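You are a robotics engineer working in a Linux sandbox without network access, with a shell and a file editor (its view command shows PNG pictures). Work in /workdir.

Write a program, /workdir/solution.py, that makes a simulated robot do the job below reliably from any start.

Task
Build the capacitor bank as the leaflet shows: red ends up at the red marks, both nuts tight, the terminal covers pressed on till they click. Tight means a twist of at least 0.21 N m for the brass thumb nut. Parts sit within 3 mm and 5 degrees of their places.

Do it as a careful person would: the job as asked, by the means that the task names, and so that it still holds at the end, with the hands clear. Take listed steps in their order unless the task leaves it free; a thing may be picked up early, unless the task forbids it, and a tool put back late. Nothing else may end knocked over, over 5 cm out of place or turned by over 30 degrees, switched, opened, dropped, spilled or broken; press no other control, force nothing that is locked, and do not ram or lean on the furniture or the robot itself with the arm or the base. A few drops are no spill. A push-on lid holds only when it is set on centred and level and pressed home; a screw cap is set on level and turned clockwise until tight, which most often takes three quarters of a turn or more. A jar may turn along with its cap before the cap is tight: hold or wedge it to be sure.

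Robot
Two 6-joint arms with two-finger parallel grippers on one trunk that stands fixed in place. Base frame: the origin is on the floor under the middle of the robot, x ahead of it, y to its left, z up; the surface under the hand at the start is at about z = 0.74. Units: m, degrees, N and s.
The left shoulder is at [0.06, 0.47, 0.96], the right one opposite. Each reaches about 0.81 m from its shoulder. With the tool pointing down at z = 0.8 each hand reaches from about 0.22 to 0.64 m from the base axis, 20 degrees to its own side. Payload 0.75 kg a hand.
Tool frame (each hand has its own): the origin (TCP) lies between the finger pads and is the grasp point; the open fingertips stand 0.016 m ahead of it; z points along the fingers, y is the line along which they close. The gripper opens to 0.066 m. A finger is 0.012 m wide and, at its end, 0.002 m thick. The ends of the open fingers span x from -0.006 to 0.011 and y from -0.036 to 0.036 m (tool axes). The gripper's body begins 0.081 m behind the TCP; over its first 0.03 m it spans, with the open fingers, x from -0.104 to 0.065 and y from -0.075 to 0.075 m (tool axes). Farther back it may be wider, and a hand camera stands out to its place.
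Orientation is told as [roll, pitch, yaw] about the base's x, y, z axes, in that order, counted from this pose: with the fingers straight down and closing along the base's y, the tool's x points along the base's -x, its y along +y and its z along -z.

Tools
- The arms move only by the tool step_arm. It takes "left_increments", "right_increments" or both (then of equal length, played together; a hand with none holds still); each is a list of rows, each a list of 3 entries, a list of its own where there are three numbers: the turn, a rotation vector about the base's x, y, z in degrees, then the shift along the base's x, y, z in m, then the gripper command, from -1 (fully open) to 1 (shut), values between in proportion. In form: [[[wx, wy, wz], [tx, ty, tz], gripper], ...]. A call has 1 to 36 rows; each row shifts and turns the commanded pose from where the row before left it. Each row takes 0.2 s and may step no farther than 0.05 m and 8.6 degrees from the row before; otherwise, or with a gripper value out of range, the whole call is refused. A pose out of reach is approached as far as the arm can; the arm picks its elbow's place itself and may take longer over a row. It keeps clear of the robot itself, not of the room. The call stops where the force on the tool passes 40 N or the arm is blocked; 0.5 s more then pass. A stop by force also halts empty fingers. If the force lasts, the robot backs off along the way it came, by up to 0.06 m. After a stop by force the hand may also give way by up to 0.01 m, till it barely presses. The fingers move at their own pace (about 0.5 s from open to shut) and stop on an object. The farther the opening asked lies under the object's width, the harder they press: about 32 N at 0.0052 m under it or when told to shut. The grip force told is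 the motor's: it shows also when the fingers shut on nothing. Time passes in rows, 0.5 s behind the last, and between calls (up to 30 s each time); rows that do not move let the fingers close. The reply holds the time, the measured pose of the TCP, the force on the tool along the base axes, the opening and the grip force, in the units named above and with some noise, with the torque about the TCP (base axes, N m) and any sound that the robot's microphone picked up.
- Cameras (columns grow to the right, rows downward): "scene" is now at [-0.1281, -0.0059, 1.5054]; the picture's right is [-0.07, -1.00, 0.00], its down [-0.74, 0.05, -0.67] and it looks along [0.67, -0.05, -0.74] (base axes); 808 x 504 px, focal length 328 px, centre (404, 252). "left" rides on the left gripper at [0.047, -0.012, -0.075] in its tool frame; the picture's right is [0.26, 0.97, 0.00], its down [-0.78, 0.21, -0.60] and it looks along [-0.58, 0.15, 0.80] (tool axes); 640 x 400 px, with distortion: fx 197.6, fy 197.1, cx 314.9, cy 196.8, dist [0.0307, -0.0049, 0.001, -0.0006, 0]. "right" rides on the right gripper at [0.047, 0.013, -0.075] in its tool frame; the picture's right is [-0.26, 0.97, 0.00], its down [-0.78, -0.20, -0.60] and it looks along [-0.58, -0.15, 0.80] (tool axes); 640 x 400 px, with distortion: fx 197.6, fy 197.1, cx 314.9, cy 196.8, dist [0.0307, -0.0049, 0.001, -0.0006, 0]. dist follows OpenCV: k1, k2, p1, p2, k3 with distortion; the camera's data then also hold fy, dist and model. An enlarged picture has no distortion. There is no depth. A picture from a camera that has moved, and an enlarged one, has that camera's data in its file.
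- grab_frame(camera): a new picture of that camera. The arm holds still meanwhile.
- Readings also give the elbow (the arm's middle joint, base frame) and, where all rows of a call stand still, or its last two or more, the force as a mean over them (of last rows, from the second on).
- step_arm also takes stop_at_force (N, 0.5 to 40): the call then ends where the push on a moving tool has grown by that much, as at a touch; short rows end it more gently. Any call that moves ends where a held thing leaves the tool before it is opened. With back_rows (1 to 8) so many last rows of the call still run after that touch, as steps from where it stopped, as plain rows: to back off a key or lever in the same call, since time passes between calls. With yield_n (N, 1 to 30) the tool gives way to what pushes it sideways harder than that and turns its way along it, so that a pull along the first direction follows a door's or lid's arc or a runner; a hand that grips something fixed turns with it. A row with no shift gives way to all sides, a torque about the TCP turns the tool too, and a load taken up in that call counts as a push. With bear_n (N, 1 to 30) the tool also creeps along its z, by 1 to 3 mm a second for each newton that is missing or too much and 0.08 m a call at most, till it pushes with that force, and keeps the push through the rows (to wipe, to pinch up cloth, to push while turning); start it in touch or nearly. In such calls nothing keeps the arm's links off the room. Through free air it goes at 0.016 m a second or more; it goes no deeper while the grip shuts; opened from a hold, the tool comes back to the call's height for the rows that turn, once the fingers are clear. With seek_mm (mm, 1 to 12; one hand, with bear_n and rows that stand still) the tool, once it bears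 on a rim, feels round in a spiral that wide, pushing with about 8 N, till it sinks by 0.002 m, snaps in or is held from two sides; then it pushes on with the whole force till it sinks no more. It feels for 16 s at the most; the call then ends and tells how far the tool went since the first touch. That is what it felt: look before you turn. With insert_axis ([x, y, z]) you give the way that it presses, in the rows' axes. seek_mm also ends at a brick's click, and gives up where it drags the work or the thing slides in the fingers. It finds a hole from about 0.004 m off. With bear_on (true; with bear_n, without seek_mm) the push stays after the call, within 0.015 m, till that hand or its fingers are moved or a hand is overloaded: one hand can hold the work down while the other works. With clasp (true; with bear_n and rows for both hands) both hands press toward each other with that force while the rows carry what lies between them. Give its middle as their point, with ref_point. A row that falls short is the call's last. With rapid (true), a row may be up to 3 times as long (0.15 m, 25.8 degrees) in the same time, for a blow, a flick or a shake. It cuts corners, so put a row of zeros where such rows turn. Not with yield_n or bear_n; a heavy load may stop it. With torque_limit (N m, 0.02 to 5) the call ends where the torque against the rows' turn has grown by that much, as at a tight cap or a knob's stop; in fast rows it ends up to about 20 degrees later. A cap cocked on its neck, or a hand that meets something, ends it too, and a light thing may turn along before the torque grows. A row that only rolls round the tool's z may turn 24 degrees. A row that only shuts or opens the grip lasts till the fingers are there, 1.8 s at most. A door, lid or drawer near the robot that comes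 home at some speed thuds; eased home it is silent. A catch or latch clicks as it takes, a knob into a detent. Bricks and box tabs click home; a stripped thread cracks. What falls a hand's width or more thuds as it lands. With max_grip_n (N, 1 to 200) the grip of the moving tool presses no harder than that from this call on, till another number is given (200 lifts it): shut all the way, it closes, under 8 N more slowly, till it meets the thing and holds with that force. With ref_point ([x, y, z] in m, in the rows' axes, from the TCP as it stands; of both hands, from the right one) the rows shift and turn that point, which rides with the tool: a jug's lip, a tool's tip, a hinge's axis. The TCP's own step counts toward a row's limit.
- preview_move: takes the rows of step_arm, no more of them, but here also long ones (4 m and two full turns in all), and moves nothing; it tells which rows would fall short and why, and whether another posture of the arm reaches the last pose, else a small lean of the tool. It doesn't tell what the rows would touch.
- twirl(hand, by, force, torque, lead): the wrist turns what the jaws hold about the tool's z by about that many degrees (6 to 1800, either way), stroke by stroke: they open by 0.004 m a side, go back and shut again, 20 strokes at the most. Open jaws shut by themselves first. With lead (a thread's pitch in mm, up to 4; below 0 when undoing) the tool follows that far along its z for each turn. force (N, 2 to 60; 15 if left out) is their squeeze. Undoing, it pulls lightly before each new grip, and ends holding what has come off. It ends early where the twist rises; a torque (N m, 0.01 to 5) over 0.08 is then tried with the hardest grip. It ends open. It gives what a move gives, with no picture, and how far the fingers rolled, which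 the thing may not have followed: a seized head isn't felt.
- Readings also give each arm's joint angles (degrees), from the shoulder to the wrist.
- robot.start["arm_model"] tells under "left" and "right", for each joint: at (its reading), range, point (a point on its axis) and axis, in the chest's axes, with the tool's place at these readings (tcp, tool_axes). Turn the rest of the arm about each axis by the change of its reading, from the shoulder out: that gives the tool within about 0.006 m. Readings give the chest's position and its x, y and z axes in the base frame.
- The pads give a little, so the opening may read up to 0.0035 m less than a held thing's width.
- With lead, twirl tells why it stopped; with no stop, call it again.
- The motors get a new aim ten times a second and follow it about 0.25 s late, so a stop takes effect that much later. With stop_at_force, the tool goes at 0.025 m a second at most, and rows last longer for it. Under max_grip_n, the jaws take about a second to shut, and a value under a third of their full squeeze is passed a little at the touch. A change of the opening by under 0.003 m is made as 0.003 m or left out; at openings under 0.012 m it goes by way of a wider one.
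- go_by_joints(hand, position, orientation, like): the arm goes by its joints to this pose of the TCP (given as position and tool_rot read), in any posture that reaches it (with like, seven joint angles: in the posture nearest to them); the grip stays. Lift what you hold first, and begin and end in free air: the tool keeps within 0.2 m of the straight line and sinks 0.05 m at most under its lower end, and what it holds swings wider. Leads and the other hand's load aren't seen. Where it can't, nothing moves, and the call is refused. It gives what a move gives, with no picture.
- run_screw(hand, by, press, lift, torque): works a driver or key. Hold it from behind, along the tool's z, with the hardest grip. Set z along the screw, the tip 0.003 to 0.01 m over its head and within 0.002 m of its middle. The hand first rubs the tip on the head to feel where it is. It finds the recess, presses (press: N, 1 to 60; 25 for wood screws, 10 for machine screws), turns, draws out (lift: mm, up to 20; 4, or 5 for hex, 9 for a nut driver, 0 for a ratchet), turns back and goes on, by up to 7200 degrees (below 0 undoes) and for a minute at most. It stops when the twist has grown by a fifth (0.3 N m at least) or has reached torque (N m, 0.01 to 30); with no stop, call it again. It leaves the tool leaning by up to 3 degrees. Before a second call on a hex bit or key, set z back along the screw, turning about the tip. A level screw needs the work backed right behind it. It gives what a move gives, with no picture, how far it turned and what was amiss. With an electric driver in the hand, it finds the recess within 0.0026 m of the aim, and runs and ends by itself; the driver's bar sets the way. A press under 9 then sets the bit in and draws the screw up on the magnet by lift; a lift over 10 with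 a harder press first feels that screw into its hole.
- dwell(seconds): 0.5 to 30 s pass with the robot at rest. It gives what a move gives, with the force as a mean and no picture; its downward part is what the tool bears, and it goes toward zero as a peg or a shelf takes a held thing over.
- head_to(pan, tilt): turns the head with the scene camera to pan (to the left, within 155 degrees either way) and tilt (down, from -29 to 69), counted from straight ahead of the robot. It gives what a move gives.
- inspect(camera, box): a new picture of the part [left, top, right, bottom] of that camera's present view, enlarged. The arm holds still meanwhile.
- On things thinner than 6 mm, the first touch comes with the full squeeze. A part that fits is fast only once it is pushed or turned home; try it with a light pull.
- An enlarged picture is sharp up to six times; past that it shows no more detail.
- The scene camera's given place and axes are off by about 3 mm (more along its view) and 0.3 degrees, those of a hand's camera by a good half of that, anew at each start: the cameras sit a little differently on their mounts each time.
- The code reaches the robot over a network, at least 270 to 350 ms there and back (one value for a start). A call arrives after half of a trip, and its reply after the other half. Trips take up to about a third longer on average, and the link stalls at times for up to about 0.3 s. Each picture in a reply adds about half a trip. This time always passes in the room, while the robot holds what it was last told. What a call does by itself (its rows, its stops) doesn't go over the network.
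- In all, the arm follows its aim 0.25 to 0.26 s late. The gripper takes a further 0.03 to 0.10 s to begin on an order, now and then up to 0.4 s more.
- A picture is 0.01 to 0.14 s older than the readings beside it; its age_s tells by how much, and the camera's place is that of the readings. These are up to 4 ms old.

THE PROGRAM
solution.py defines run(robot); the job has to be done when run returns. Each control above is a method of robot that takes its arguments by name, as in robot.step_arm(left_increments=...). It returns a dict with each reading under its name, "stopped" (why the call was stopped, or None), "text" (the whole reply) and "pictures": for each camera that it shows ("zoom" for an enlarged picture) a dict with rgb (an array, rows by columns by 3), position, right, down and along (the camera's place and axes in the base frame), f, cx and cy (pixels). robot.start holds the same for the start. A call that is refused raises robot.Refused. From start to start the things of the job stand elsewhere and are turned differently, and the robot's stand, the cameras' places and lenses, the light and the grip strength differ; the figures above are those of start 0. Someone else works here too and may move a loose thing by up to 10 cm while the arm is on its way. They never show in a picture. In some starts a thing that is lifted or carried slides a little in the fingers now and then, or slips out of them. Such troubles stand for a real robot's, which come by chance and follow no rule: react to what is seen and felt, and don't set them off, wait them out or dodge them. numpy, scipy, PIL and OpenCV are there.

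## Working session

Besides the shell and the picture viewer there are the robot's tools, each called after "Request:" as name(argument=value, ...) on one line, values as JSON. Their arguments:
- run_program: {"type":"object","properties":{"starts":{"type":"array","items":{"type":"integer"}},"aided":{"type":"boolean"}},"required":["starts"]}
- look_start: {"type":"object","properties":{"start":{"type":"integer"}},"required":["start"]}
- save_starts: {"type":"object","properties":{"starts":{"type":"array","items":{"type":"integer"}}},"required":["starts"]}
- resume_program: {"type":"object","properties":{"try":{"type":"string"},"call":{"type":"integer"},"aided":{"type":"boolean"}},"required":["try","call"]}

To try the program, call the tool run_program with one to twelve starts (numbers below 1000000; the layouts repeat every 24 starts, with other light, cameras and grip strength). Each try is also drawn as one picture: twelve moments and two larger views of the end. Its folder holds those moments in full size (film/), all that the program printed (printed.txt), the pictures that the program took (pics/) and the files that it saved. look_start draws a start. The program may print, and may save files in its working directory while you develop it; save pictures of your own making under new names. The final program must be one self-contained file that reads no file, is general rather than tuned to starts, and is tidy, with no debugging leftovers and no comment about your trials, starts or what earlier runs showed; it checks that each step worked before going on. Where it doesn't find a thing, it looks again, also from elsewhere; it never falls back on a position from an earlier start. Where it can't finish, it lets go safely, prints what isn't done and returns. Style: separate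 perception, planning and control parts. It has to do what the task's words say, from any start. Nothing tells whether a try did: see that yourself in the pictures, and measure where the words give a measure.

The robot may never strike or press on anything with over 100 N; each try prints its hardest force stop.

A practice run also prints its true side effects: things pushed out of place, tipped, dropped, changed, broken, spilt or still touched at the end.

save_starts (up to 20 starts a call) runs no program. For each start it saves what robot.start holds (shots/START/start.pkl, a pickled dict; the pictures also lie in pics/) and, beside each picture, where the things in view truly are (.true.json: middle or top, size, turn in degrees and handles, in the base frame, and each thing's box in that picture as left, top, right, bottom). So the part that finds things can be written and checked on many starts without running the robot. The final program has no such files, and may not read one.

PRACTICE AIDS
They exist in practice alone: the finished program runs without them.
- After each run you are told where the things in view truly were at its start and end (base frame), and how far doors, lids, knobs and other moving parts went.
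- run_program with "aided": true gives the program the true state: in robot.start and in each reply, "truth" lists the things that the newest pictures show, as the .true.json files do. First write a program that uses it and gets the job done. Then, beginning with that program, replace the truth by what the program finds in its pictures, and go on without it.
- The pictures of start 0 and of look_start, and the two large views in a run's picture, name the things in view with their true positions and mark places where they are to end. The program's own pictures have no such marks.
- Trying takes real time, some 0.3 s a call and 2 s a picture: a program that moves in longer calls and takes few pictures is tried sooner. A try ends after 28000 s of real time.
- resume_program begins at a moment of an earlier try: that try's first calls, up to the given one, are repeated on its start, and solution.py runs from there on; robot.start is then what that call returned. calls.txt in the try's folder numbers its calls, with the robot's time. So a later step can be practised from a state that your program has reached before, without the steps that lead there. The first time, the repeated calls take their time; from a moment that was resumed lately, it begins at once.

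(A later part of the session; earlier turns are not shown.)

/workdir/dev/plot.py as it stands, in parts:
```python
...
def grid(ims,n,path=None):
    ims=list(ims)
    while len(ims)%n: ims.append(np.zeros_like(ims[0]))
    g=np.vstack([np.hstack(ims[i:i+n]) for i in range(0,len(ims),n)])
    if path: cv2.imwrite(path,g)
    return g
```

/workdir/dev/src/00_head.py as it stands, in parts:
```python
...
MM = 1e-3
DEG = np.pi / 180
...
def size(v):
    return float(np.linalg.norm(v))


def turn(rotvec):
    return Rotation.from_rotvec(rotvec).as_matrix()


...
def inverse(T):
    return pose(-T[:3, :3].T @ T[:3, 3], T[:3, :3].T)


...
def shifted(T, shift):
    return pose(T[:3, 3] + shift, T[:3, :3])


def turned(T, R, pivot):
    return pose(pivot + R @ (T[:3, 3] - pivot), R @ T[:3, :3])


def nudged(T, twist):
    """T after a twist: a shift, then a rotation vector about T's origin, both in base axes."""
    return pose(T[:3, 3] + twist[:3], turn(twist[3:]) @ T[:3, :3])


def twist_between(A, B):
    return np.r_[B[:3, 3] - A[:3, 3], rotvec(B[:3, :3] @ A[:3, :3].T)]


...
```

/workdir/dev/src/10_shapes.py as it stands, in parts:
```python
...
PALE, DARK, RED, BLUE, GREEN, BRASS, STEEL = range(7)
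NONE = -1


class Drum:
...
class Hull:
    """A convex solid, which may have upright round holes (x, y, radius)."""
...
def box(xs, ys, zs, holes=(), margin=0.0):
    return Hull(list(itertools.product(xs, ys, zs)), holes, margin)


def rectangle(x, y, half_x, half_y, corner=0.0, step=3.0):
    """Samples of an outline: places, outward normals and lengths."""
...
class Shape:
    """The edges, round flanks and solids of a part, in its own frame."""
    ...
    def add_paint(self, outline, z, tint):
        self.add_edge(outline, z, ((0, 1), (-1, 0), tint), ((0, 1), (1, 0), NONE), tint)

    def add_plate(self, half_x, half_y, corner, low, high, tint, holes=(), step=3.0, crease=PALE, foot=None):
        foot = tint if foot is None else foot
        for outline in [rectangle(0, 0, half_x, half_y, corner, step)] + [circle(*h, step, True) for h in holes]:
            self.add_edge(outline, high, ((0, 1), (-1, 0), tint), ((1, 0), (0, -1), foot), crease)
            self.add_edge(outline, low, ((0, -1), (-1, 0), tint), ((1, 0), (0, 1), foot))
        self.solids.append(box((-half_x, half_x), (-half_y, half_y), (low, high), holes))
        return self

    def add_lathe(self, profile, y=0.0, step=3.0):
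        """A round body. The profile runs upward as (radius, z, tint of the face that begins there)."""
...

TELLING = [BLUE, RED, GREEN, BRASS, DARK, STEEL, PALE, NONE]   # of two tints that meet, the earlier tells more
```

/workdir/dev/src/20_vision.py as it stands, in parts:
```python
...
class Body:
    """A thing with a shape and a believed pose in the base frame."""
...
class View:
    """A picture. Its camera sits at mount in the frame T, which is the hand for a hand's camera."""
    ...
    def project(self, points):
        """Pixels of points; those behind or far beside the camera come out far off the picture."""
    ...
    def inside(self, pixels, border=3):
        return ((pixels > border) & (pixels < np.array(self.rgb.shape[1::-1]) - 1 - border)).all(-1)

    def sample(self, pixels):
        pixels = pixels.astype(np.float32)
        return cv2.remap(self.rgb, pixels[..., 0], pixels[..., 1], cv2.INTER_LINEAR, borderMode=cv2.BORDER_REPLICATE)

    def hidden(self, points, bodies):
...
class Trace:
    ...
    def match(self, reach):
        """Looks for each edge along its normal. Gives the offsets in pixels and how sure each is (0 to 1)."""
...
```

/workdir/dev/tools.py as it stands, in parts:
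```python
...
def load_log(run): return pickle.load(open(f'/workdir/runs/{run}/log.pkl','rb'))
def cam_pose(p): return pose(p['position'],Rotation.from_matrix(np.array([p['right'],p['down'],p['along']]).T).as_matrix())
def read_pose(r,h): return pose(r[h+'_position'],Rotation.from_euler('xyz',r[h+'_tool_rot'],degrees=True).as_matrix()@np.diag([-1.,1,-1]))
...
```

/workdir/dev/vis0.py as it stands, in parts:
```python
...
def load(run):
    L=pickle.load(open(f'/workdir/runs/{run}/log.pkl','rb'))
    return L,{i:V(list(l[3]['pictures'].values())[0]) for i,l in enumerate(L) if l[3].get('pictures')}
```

View /workdir/dev/a.png

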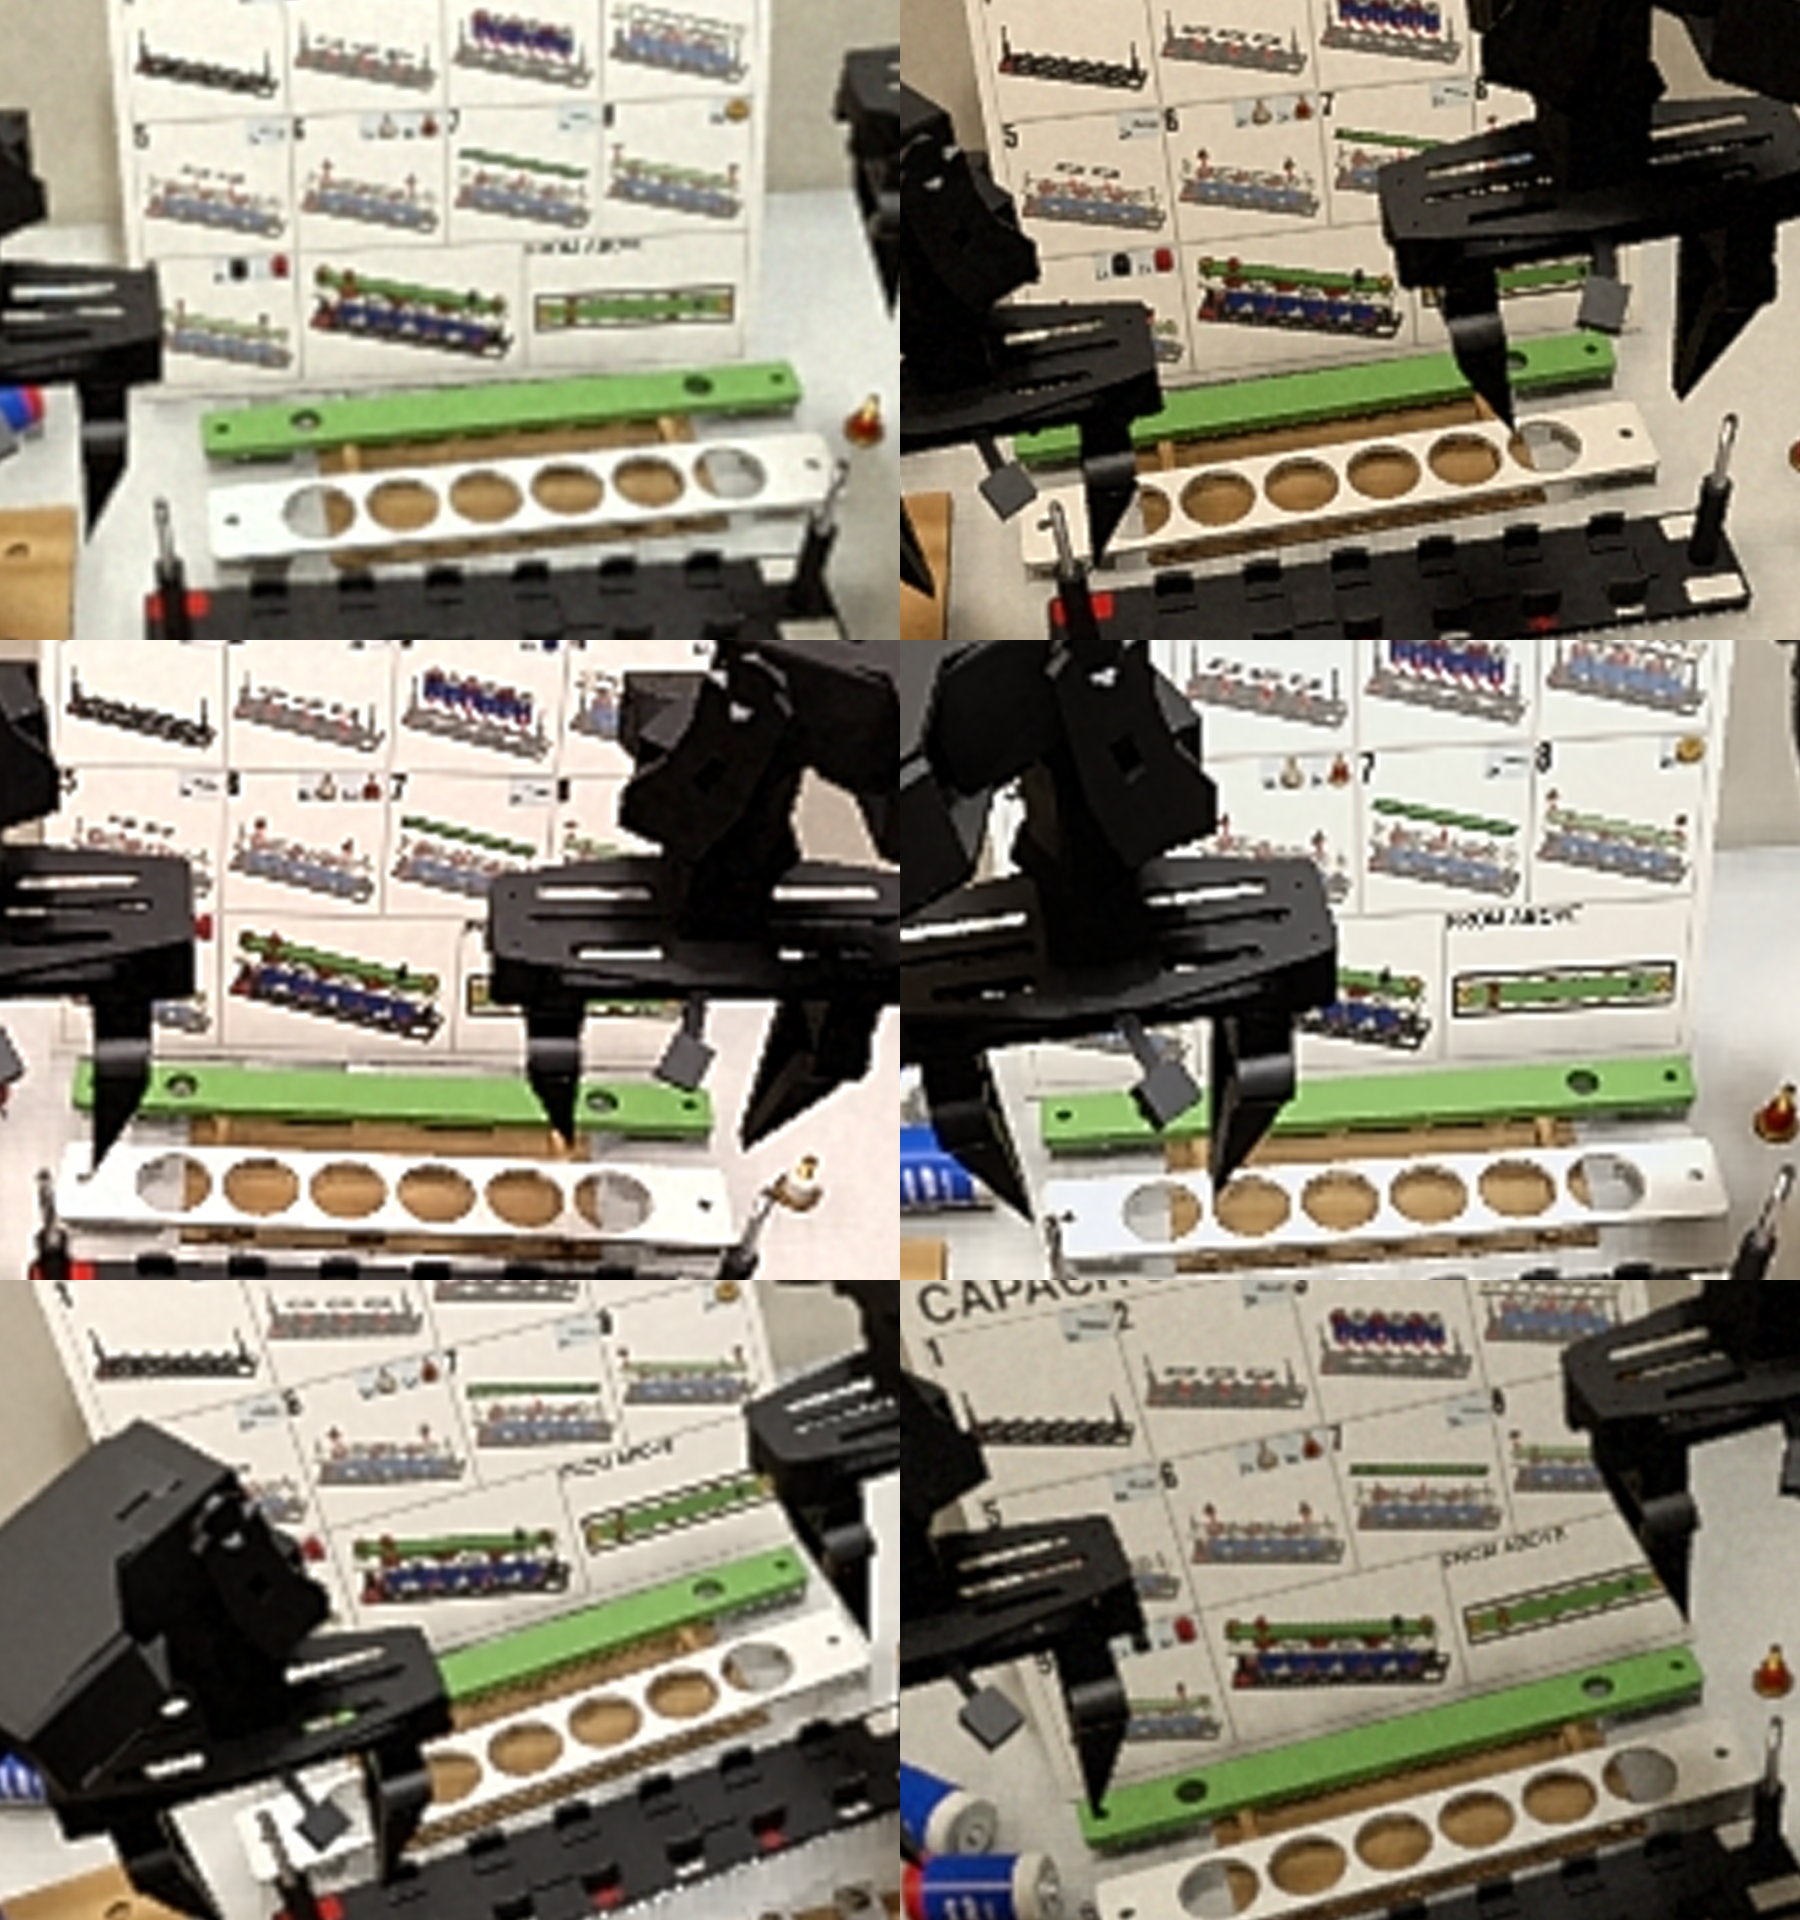

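```bash
cd /workdir/dev; python3 - <<'E'
s=open('src/10_shapes.py').read()
s=s.replace('''TELLING = [BLUE, RED, GREEN, BRASS, DARK, STEEL, PALE, NONE]   # of two tints that meet, the earlier tells more
''','')
s=s.replace('''NONE = -1
''','''NONE = -1
TELLING = [BLUE, RED, GREEN, BRASS, DARK, STEEL, PALE, NONE]   # of two tints that meet, the earlier tells more
''',1).rstrip()+'\n'
open('src/10_shapes.py','w').write(s)
E
cat > src/15_parts.py <<'E'
# The holder's frame: origin on its floor, y along the row of cells toward the red end, z up.
SLOTS = [130 - 52 * k for k in range(6)]
POSTS = (184, -184)
POST_TOP = 118


def holder_shape():
    shape = Shape().add_plate(37.2, 204.3, 5, -14, 0, DARK, step=8, crease=NONE, foot=NONE)
    for side in (-1, 1):
        for y in POSTS:
            shape.add_paint(rectangle(25 * side, y, 8.2, 16.2), 0, RED if y > 0 else PALE)
        for y in SLOTS[0::2]:
            long, short = rectangle(33 * side, y, 1.4, 8.2, step=2), rectangle(33 * side, y, 4.5, 1.4, step=1.5)
            shape.add_paint(long[np.abs(long[:, 1] - y) > 2.5], 0, RED)
            shape.add_paint(short[np.abs(short[:, 0] - 33 * side) > 2.5], 0, RED)
        for y in SLOTS[1::2]:
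            shape.add_paint(rectangle(33 * side, y, 1.4, 8.2, step=2), 0, PALE)
        shape.solids += [box((21 * side, 28 * side), (y - 11, y + 11), (0, 15)) for y in SLOTS]
    for y in POSTS:
        shape.add_lathe([(8.8, 0, DARK), (8.8, 64, DARK), (3.9, 64, STEEL), (3.9, POST_TOP - 2, STEEL),
                         (2, POST_TOP, STEEL), (0, POST_TOP, NONE)], y)
    return shape


def cell_shape():
    """Origin in the middle, z toward the red end."""
    return Shape().add_lathe([
        (0, -44, STEEL), (6, -44, STEEL), (6, -40, STEEL), (13, -40, STEEL), (13, -38, STEEL), (21.2, -38, STEEL),
        (22.9, -36.2, STEEL), (22.9, -25.9, BLUE), (22.9, 25.9, RED), (22.9, 36.2, RED), (21.2, 38, RED),
        (13, 38, STEEL), (13, 40, STEEL), (6, 40, STEEL), (6, 44, STEEL), (0, 44, NONE)])


def terminal_shape(tint):
    return Shape().add_lathe([(0, 0, BRASS), (13.8, 0, BRASS), (13.8, 4.5, BRASS), (13, 5, BRASS), (8.85, 5, tint),
                              (8.85, 15.6, tint), (6.85, 17.6, tint), (3.9, 17.6, BRASS), (3.9, 31.5, BRASS),
                              (2, 33.3, BRASS), (0, 33.3, NONE)], step=2)


def cover_shape(tint):
    return Shape().add_lathe([(0, 0, tint), (10, 0, tint), (10, 17, tint), (8.75, 20.8, tint), (0, 20.8, NONE)], step=2)


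def finger_shape(side):
    """One finger in the tool's frame, with the hand shut."""
    shape = Shape()
    blade = [(6, 0, 18), (-6, 0, 18), (6, 2.5, 18), (-6, 2.5, 18), (18, 7, -36), (22, 19.5, -38), (-33, 10, -54),
             (-33, 26, -54), (20, 8, -59), (20, 26, -59)]
    knuckle = [(x, y, z) for x, z in [(18, -36), (24, -42), (26, -51), (23, -57), (0, -57)] for y in (8, 26)]
    root = itertools.product((-23, 21), (8, 26), (-57, -90))
    shape.solids = [Hull(np.array(list(corners)) * (1, side, 1), margin=1.0) for corners in (blade, knuckle, root)]
    return shape


def hand_shape():
    shape = Shape()
    shape.solids = [box((-104, 65), (-75, 75), (-111, -81)), box((-60, 45), (-40, 40), (-230, -111)),
                    box((38, 65), (-25, 25), (-81, -64))]
    return shape


POST_HOLES = [(0, y, 4.7) for y in POSTS]
SHAPES = {
    "holder": holder_shape(),
    "cell": cell_shape(),
    "link": Shape().add_plate(11.9, 39, 3, -2.5, 2.5, STEEL, [(0, 26, 6.8), (0, -26, 6.8)], crease=STEEL, foot=NONE),
    "spacer": Shape().add_plate(29, 198, 4, -3, 3, PALE, [(0, y, 23.7) for y in SLOTS] + POST_HOLES, 5, foot=NONE),
    "bar": Shape().add_plate(17, 198, 4, -5, 5, GREEN, [(0, 130, 10.5), (0, -130, 10.5)] + POST_HOLES, 5),
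    "red terminal": terminal_shape(RED),
    "white terminal": terminal_shape(STEEL),
    "nut": Shape().add_lathe([(0, 0, NONE), (8, 0, NONE), (8, 3.8, NONE), (13.55, 3.8, BRASS), (13.55, 13, BRASS),
                              (4.3, 13, STEEL), (0, 13, NONE)], step=2),
    "red cover": cover_shape(RED),
    "black cover": cover_shape(DARK),
}
FINGERS = {side: finger_shape(side) for side in (-1, 1)}
HAND = hand_shape()
E
cat > src/40_arm.py <<'E'
# ======================================================================================
# Planning: the arm's kinematics and how it truly stands
# ======================================================================================

def about(axis, a):
    c, s = np.cos(a), np.sin(a)
    i, j = (axis + 1) % 3, (axis + 2) % 3
    R = np.eye(3)
    R[i, i], R[i, j], R[j, i], R[j, j] = c, -s, s, c
    return R


class Chain:
    """The six joints of an arm: waist, shoulder, elbow, forearm roll, wrist pitch, wrist roll."""

    UPPER, BENT, FORE, HAND = np.hypot(0.0596, 0.3), np.arctan2(0.0596, 0.3), 0.3, 0.1998
    TOOL = about(1, np.pi / 2)
    LOW = np.array([-150, -95, 2, -168, 3, -168]) * DEG
    HIGH = np.array([150, 70, 170, 168, 124, 168]) * DEG

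    def __init__(self, shoulder):
        self.shoulder = np.array(shoulder, float)

    def unfold(self, q):
        """The tool's pose, the elbow, the wrist and the joints' axes."""
        waist = about(2, q[0])
        elbow = self.shoulder + self.UPPER * (waist @ about(1, q[1] + self.BENT))[:, 2]
        forearm = waist @ about(1, q[1] + q[2] - np.pi / 2)
        wrist = elbow + self.FORE * forearm[:, 0]
        pitched = forearm @ about(0, q[3]) @ about(1, q[4])
        T = pose(wrist + self.HAND * pitched[:, 0], pitched @ about(0, q[5]) @ self.TOOL)
        return T, elbow, wrist, np.array([Z, waist[:, 1], waist[:, 1], forearm[:, 0], pitched[:, 1], pitched[:, 0]])

    def pose(self, q):
        return self.unfold(q)[0]

    def rates(self, q):
        """The tool's twist for a unit turn of each joint, as columns."""
        T, elbow, wrist, axes = self.unfold(q)
        pivots = np.array([self.shoulder, self.shoulder, elbow, wrist, wrist, wrist])
        return np.vstack([np.cross(axes, T[:3, 3] - pivots).T, axes.T])

    def joints(self, T):
        """The joint angles for a pose; out of reach, those of the arm stretched toward it."""
        way = T[:3, 3] - self.HAND * T[:3, 2] - self.shoulder
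        bend = np.arccos(np.clip((way @ way - self.UPPER ** 2 - self.FORE ** 2) / (2 * self.UPPER * self.FORE), -1, 1))
        tilt = np.arctan2(size(way[:2]), way[2]) \
            - np.arctan2(self.FORE * np.sin(bend), self.UPPER + self.FORE * np.cos(bend))
        waist = np.arctan2(way[1], way[0])
        M = (about(2, waist) @ about(1, tilt + bend - np.pi / 2)).T @ T[:3, :3] @ self.TOOL.T
        return np.array([waist, tilt - self.BENT, bend + self.BENT, np.arctan2(M[1, 0], -M[2, 0]),
                         np.arccos(np.clip(M[0, 0], -1, 1)), np.arctan2(M[0, 1], M[0, 2])])

    def ease(self, q):
        """How far the joints are from their ends, from a straight elbow and from a straight wrist."""
        return min((q - self.LOW).min(), (self.HIGH - q).min(), q[2] - self.BENT - 12 * DEG, q[4] - 14 * DEG)


class Calibration:
    """What the pictures have taught about an arm: the errors of its joints, its camera's mount and its stand."""

    SPREAD = np.r_[np.array([1.0, 0.6, 0.7, 2.5, 1.8, 2.2]) * DEG, [1.7 * MM] * 3, [0.2 * DEG] * 3,
                   np.array([9, 7, 5]) * MM, [0.4 * DEG] * 3]
    DRIFT = np.r_[[0] * 3, [0.06 * DEG] * 3, [0] * 6, [0.4 * MM] * 3, [0] * 3]   # in 0.1 m of travel

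    def __init__(self, chain, mount):
        self.chain, self.given_mount = chain, mount
        self.errors, self.doubt = np.zeros(18), np.diag(self.SPREAD ** 2)

    @property
    def stand(self):
        return shifted(turned(np.eye(4), turn(self.errors[15:]), self.chain.shoulder), self.errors[12:15])

    @property
    def mount(self):
        return pose(self.errors[6:9], turn(self.errors[9:12])) @ self.given_mount

    def pose(self, q):
        """Where the tool truly is at these joint readings."""
        return self.stand @ self.chain.pose(q + self.errors[:6])

    def joints(self, T):
        return self.chain.joints(inverse(self.stand) @ T) - self.errors[:6]

    def rates(self, q):
        T, stand = self.pose(q), np.eye(6)
        stand[:3, 3:] = np.cross(np.eye(3), T[:3, 3] - self.chain.shoulder).T
        return np.hstack([self.chain.rates(q + self.errors[:6]), np.kron(np.eye(2), T[:3, :3]), stand])

    def slack(self, q):
        rates = self.rates(q)
        return np.linalg.cholesky(rates @ self.doubt @ rates.T + covariance(slack(0.4, 0.15)))

    def travel(self, distance):
        self.doubt += np.diag(self.DRIFT ** 2) * min(distance / 0.1, 1.5)

    def learn(self, q, camera, doubt):
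        """Takes in a sighting: the camera's true pose at these readings, and the covariance of the tool's twist."""
        before = self.errors.copy()
        for _ in range(3):
            rates = self.rates(q)
            gain = self.doubt @ rates.T @ np.linalg.inv(rates @ self.doubt @ rates.T + doubt)
            miss = twist_between(self.pose(q), camera @ inverse(self.mount))
            self.errors = before + gain @ (miss + rates @ (self.errors - before))
        self.doubt = self.doubt - gain @ rates @ self.doubt
E
cat >> src/00_head.py <<'E'


def covariance(basis):
    return basis @ basis.T
E
cat > tri.py <<'E'
for f in ['src/00_head','src/10_shapes','src/15_parts','src/20_vision','src/40_arm','tools']: exec(open(f'/workdir/dev/{f}.py').read())
c=Chain([0.06,-0.47,0.96]); L=load_log('006_start0'); r=L[8][4]; T=read_pose(r,'right'); q=c.joints(T); print(q/DEG,r['right_joint angles'],twist_between(c.pose(q),T))
out=pickle.load(open('an6.pkl','rb')); rows=out[0]; ims=[]
G=[l for l in L if l[0]=='grab_frame' and l[1] not in('scene','finger')]
# rectify onto candidate leaflet plane from two views
for i in (0,5,9,13,20,31):
    r=rows[i]; v=View(G[i][3]['pictures'][r['h']],r['true'],r['mount'])
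    im=v.rgb[:,:,::-1]; ims.append(cv2.resize((im*255).astype(np.uint8),None,fx=1,fy=1))
grid(ims,3,'a.png')
from scipy.optimize import minimize
V=[View(G[i][3]['pictures']['right'],rows[i]['true'],rows[i]['mount']) for i in range(36)]
for v in V: v.screens=[Body(FINGERS[s],v.T@pose([0,s*0.033,0])) for s in(-1,1)]
u,w=np.meshgrid(np.arange(-0.33,0.05,0.002),np.arange(0.01,0.2,0.002))
def pts(x): return np.stack([x[0]+w*np.sin(x[1])+(u+0.13)*x[2],u,0.74+w*np.cos(x[1])],-1)
M=[~v.hidden(pts([0.69,0.3,0]).reshape(-1,3),[]).reshape(u.shape) for v in V]
def stack(x,blur):
    P=pts(x); I=[];Wt=[]
    for v,m in zip(V,M):
        px=v.project(P); g=v.sample(px).mean(2); g=np.log(g+0.1); g=cv2.GaussianBlur(g,(0,0),blur)-cv2.GaussianBlur(g,(0,0),4*blur); I.append(g); Wt.append(cv2.erode((v.inside(px)&m).astype(np.uint8),np.ones((15,15))))
    I=np.array(I);Wt=np.array(Wt); mu=(I*Wt).sum(0)/(Wt.sum(0)+1e-6); return ((I-mu)**2*Wt).sum()/((I**2*Wt).sum()),mu
best=min(((stack([a,b,0],2)[0],a,b) for a in np.arange(0.66,0.73,0.01) for b in np.arange(0,0.6,0.1))); print(best)
x=minimize(lambda x:stack(x,1)[0],[best[1],best[2],0],method='Nelder-Mead',options=dict(maxfev=80,initial_simplex=np.array([best[1],best[2],0])+np.vstack([np.zeros(3),np.diag([0.004,0.04,0.02])]))); print(x.x*[1e3,57.3,57.3],x.fun)
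s=pickle.load(open(f'/workdir/shots/0/start.pkl','rb')); p=L[2][3]['pictures']['scene']; v=View(p,nudged(cam_pose(p),np.array([-1.19,-2.04,1.78,3.9,-7.15,1.8])*1e-3),np.eye(4))
u,w=np.meshgrid(np.arange(0.15,-0.45,-0.001),np.arange(0.4,-0.02,-0.001)); cv2.imwrite('a.png',v.sample(v.project(pts(x.x)))[:,:,::-1]*255)
E
python3 tri.py
```

```text
[ 49.55  49.13  46.62  -4.75  74.95 -60.65] [49.5, 49.2, 0.0, 46.6, -4.8, 75.0, -60.7] [-0.  0.  0.  0. -0. -0.]
(np.float64(0.01440036724110236), np.float64(0.68), np.float64(0.5))
[682.21  28.12  -0.01] 0.013183319096585475[ WARN:0@9.789] global loadsave.cpp:1063 imwrite_ Unsupported depth image for selected encoder is fallbacked to CV_8U.
```

View /workdir/dev/a.png

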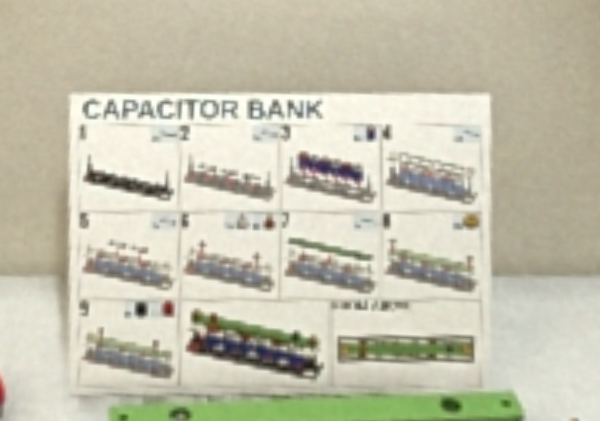

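```bash
cd /workdir/dev; cat > src/60_control.py <<'E'
# ======================================================================================
# Control: moving the arms and taking pictures
# ======================================================================================

def camera_pose(picture):
    axes = np.array([picture["right"], picture["down"], picture["along"]]).T
    return pose(picture["position"], Rotation.from_matrix(axes).as_matrix())


def read_pose(reply, side):
    tilt = Rotation.from_euler("xyz", reply[side + "_tool_rot"], degrees=True).as_matrix()
    return pose(reply[side + "_position"], tilt @ np.diag([-1.0, 1, -1]))


def grip_command(opening):
    return float(np.clip((0.0325 - opening) / 0.0335, -1, 1))


class Arm:
    """One arm. Friction keeps each joint up to its play behind its command, so commands lead by that much."""

    PLAY = np.array([0.22, 1.3, 0.38, 0.22, 0.35, 0.25]) * DEG

    def __init__(self, rig, side):
        start = rig.robot.start
        self.rig, self.side = rig, side
        self.chain = Chain(np.array(start["chest position"]) + (0.06, 0.47 if side == "left" else -0.47, 0))
        self.calibration = Calibration(self.chain, inverse(read_pose(start, side)) @ camera_pose(start["pictures"][side]))
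        self.q = self.chain.joints(read_pose(start, side))
        self.command, self.grip = self.q.copy(), -1.0
        self.load, self.hold = None, None   # the body in the hand and its pose in the tool's frame
        self.take(start)

    @property
    def T(self):
        return self.calibration.pose(self.q)

    def take(self, reply):
        before, self.q = self.chain.pose(self.q), self.chain.joints(read_pose(reply, self.side))
        self.calibration.travel(size(twist_between(before, self.chain.pose(self.q)) * np.repeat([1, 0.2], 3)))
        self.opening, self.force = reply[self.side + "_grip_width"], np.array(reply[self.side + "_force"])
        self.torque = np.array(reply[self.side + "_ft_torque"])
        if self.load:
            self.load.T = self.T @ self.hold

    def send(self, commands, pace=0.03, rest=0, **options):
        """Plays joint commands one after the other, at most pace metres a row. Gives the last reply."""
        rows, last = [], self.chain.pose(self.command)
        for goal in commands:
            way = self.chain.rates((goal + self.command) / 2) @ (goal - self.command)
            count = int(max(size(way[:3]) / pace, size(way[3:]) / min(pace * 4, 0.11),
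                            np.abs(goal - self.command).max() / 0.2)) + 1
            for share in np.arange(1, count + 1) / count:
                T = self.chain.pose(self.command + share * (goal - self.command))
                step, last = twist_between(last, T), T
                rows.append([(step[3:] / DEG).tolist(), step[:3].tolist(), self.grip])
            self.command = goal.copy()
        rows += [[[0, 0, 0], [0, 0, 0], self.grip]] * rest
        for first in range(0, len(rows), 36):
            reply = self.rig.call("step_arm", **{self.side + "_increments": rows[first:first + 36]}, **options)
            if reply["stopped"]:
                self.command = self.q.copy()
                break
        return reply

    def follow(self, postures, pace=0.03, rest=0, free=True, **options):
        """Moves through postures. In free air, the end tells how far the commands lead."""
        commands, start, lead = [], self.q, self.command - self.q
        last = start
        for q in postures:
            wanted = self.PLAY * np.sign(q - last) * (np.abs(q - last) > 0.03 * DEG)
            if np.abs(wanted - lead).max() > 0.6 * DEG:
                commands.append(last + wanted)
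            commands.append(q + wanted)
            last, lead = q, wanted
        reply = self.send(commands, pace, rest, **options)
        if free and not reply["stopped"]:
            moved = np.abs(self.q - start)
            trust = np.clip(moved / (0.2 * DEG), 0, 0.5) + np.clip(moved.max() / (10 * DEG), 0, 0.5)
            seen = self.command - self.q
            seen = np.where(lead != 0, seen + trust * (lead - seen), seen)
            self.command = self.q + np.clip(seen, -1.4 * self.PLAY, 1.4 * self.PLAY)
        return reply

    def line(self, goal, start=None):
        """Postures along the straight way to a pose."""
        start = self.T if start is None else start
        way = twist_between(start, goal)
        count = int(max(size(way[:3]) / 0.02, size(way[3:]) / 0.2)) + 1
        return [self.calibration.joints(nudged(start, way * k / count)) for k in range(1, count + 1)]

    def set_opening(self, opening, **options):
        self.grip = grip_command(opening)
        return self.follow([self.q], free=False, **options)


class Rig:
    """The robot: its two arms and its cameras."""

    def __init__(self, robot):
        self.robot = robot
        self.left, self.right = Arm(self, "left"), Arm(self, "right")
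        self.arms = (self.left, self.right)

    def call(self, name, **arguments):
        reply = getattr(self.robot, name)(**arguments)
        if "left_position" in reply:
            for arm in self.arms:
                arm.take(reply)
        return reply
E
cat > hook.py <<'E'
# ---------------- development harness (never in the final program) ----------------
import pickle, time, traceback, sys, base64, zlib
np.set_printoptions(precision=2,suppress=True,linewidth=200)
class Logged:
    def __init__(s,robot):
        s.robot=robot; s.start=robot.start; s.Refused=robot.Refused; s.n=0; s.f=open('log.pkl','wb'); s.t0=time.time(); s.t=0
        pickle.dump(('start',{},robot.start),s.f)
    def __getattr__(s,name):
        if name.startswith('__'): raise AttributeError(name)
        def call(**k):
            s.n+=1
            r=getattr(s.robot,name)(**k); s.t=r.get('t',s.t)
            rr=dict(r)
            if rr.get('pictures'): rr['pictures']={c:{**p,'rgb':cv2.imencode('.jpg',p['rgb'],[1,97,cv2.IMWRITE_JPEG_SAMPLING_FACTOR,cv2.IMWRITE_JPEG_SAMPLING_FACTOR_444])[1]} for c,p in rr['pictures'].items()}
            pickle.dump((name,k,rr),s.f); s.f.flush()
            extra=[l for l in r.get('text','').split('\n') if not l.startswith(('left_','right_','chest','head pan','t:','taken','left joints','right joints')) and l.strip()] if name not in('grab_frame','inspect') else []
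            if extra or r.get('stopped'): note('  !',name,r.get('stopped'),extra)
            return r
        return call
ROBOT=None; NOTES=open('notes.txt','w')
def note(*a):
    print(f'[{ROBOT.n if ROBOT else 0}]',*a,file=NOTES,flush=True)
def tw(t): return np.round(np.r_[t[:3]*1e3,t[3:]/DEG],1)
def overlay(tr,name,crop=False):
    v=tr.view; im=(255*np.clip(v.rgb,0,1)[:,:,::-1]**0.8).astype(np.uint8).copy()
    if len(tr.rows):
        off,sure=tr.match(2.5)
        for p,n,a,s in zip(tr.pixels,tr.normal,off,sure):
            c=(0,255,0) if s>0.2 and abs(a)<1.2 else (255,0,255); t=n[::-1]*(1,-1)*1.5
            cv2.line(im,tuple(np.round((p-t)*8).astype(int).tolist()),tuple(np.round((p+t)*8).astype(int).tolist()),c,1,cv2.LINE_AA,3)
    cv2.imwrite(f'o{ROBOT.n:04d}_{name}.jpg',im)
E
cat > build.sh <<'E'
#!/bin/bash
# build.sh EXPERIMENT.py : development build;  build.sh : final build
cd /workdir/dev
python3 - "$@" <<'P'
import sys,glob
s='\n\n'.join(open(f).read().rstrip()+'\n' for f in sorted(glob.glob('src/*.py')))
if len(sys.argv)>1:
    s+='\n\n'+open('hook.py').read()+'\n'+'\n'.join(open(f).read() for f in sys.argv[1:])
else:
    s=''.join(l for l in s.splitlines(True) if '#DEV' not in l)
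compile(s,'solution.py','exec')
open('/workdir/solution.py','w').write(s)
P
E
chmod +x build.sh
cat > exp4.py <<'E'
def E(*a): return Rotation.from_euler('xyz',a,degrees=True).as_matrix()@np.diag([-1.,1,-1])
def run(robot):
    global ROBOT; ROBOT=robot=Logged(robot); rig=Rig(robot)
    for arm,y in((rig.left,0.42),(rig.right,-0.5)):
        arm.follow([arm.calibration.joints(pose([0.2,y*1.25,1.1],E(0,0,0)))],pace=0.045); note(arm.side,arm.T[:3,3],arm.q/DEG)
    p=rig.call('grab_frame',camera='scene')['pictures']['scene']; v=View(p,camera_pose(p),np.eye(4))
    px=v.project(np.array([[x,y,z] for x in(0.2,0.78) for y in(-0.64,0.4) for z in(0.74,0.8)])); lo=np.maximum(px.min(0),0).astype(int); hi=px.max(0)
    note(lo,hi)
    for top in range(lo[1],int(hi[1]),126):
        for left in range(lo[0],int(hi[0]),202):
            rig.call('inspect',camera='scene',box=[int(left),int(top),int(left+202),int(top+126)])
    arm=rig.right; rng=np.random.default_rng(0)
    for i in range(8):
        lean=rng.uniform(0,25); T=pose([0.46,rng.uniform(-0.25,-0.15)+lean*0.005,0.92],turn(X*lean*DEG)@E(0,0,90))
        if arm.chain.ease(arm.calibration.joints(T))<0: continue
        arm.follow([arm.calibration.joints(shifted(T,[0,-0.02,0.04]))]); note('far',tw(twist_between(arm.T,shifted(T,[0,-0.02,0.04]))))
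        rest=[0,3][i%2]
        for k in range(5):
            arm.follow(arm.line(T),rest=rest); note('  it',rest,tw(twist_between(arm.T,T)),(arm.command-arm.q)/DEG)
        arm.follow([arm.q],free=False); note('  still',tw(twist_between(arm.T,T)))
        T=shifted(T,[0,0,-0.012]); arm.follow(arm.line(T),pace=0.004,rest=rest); note('  down',tw(twist_between(arm.T,T)))
E
./build.sh exp4.py
```

```text
(no output)
```

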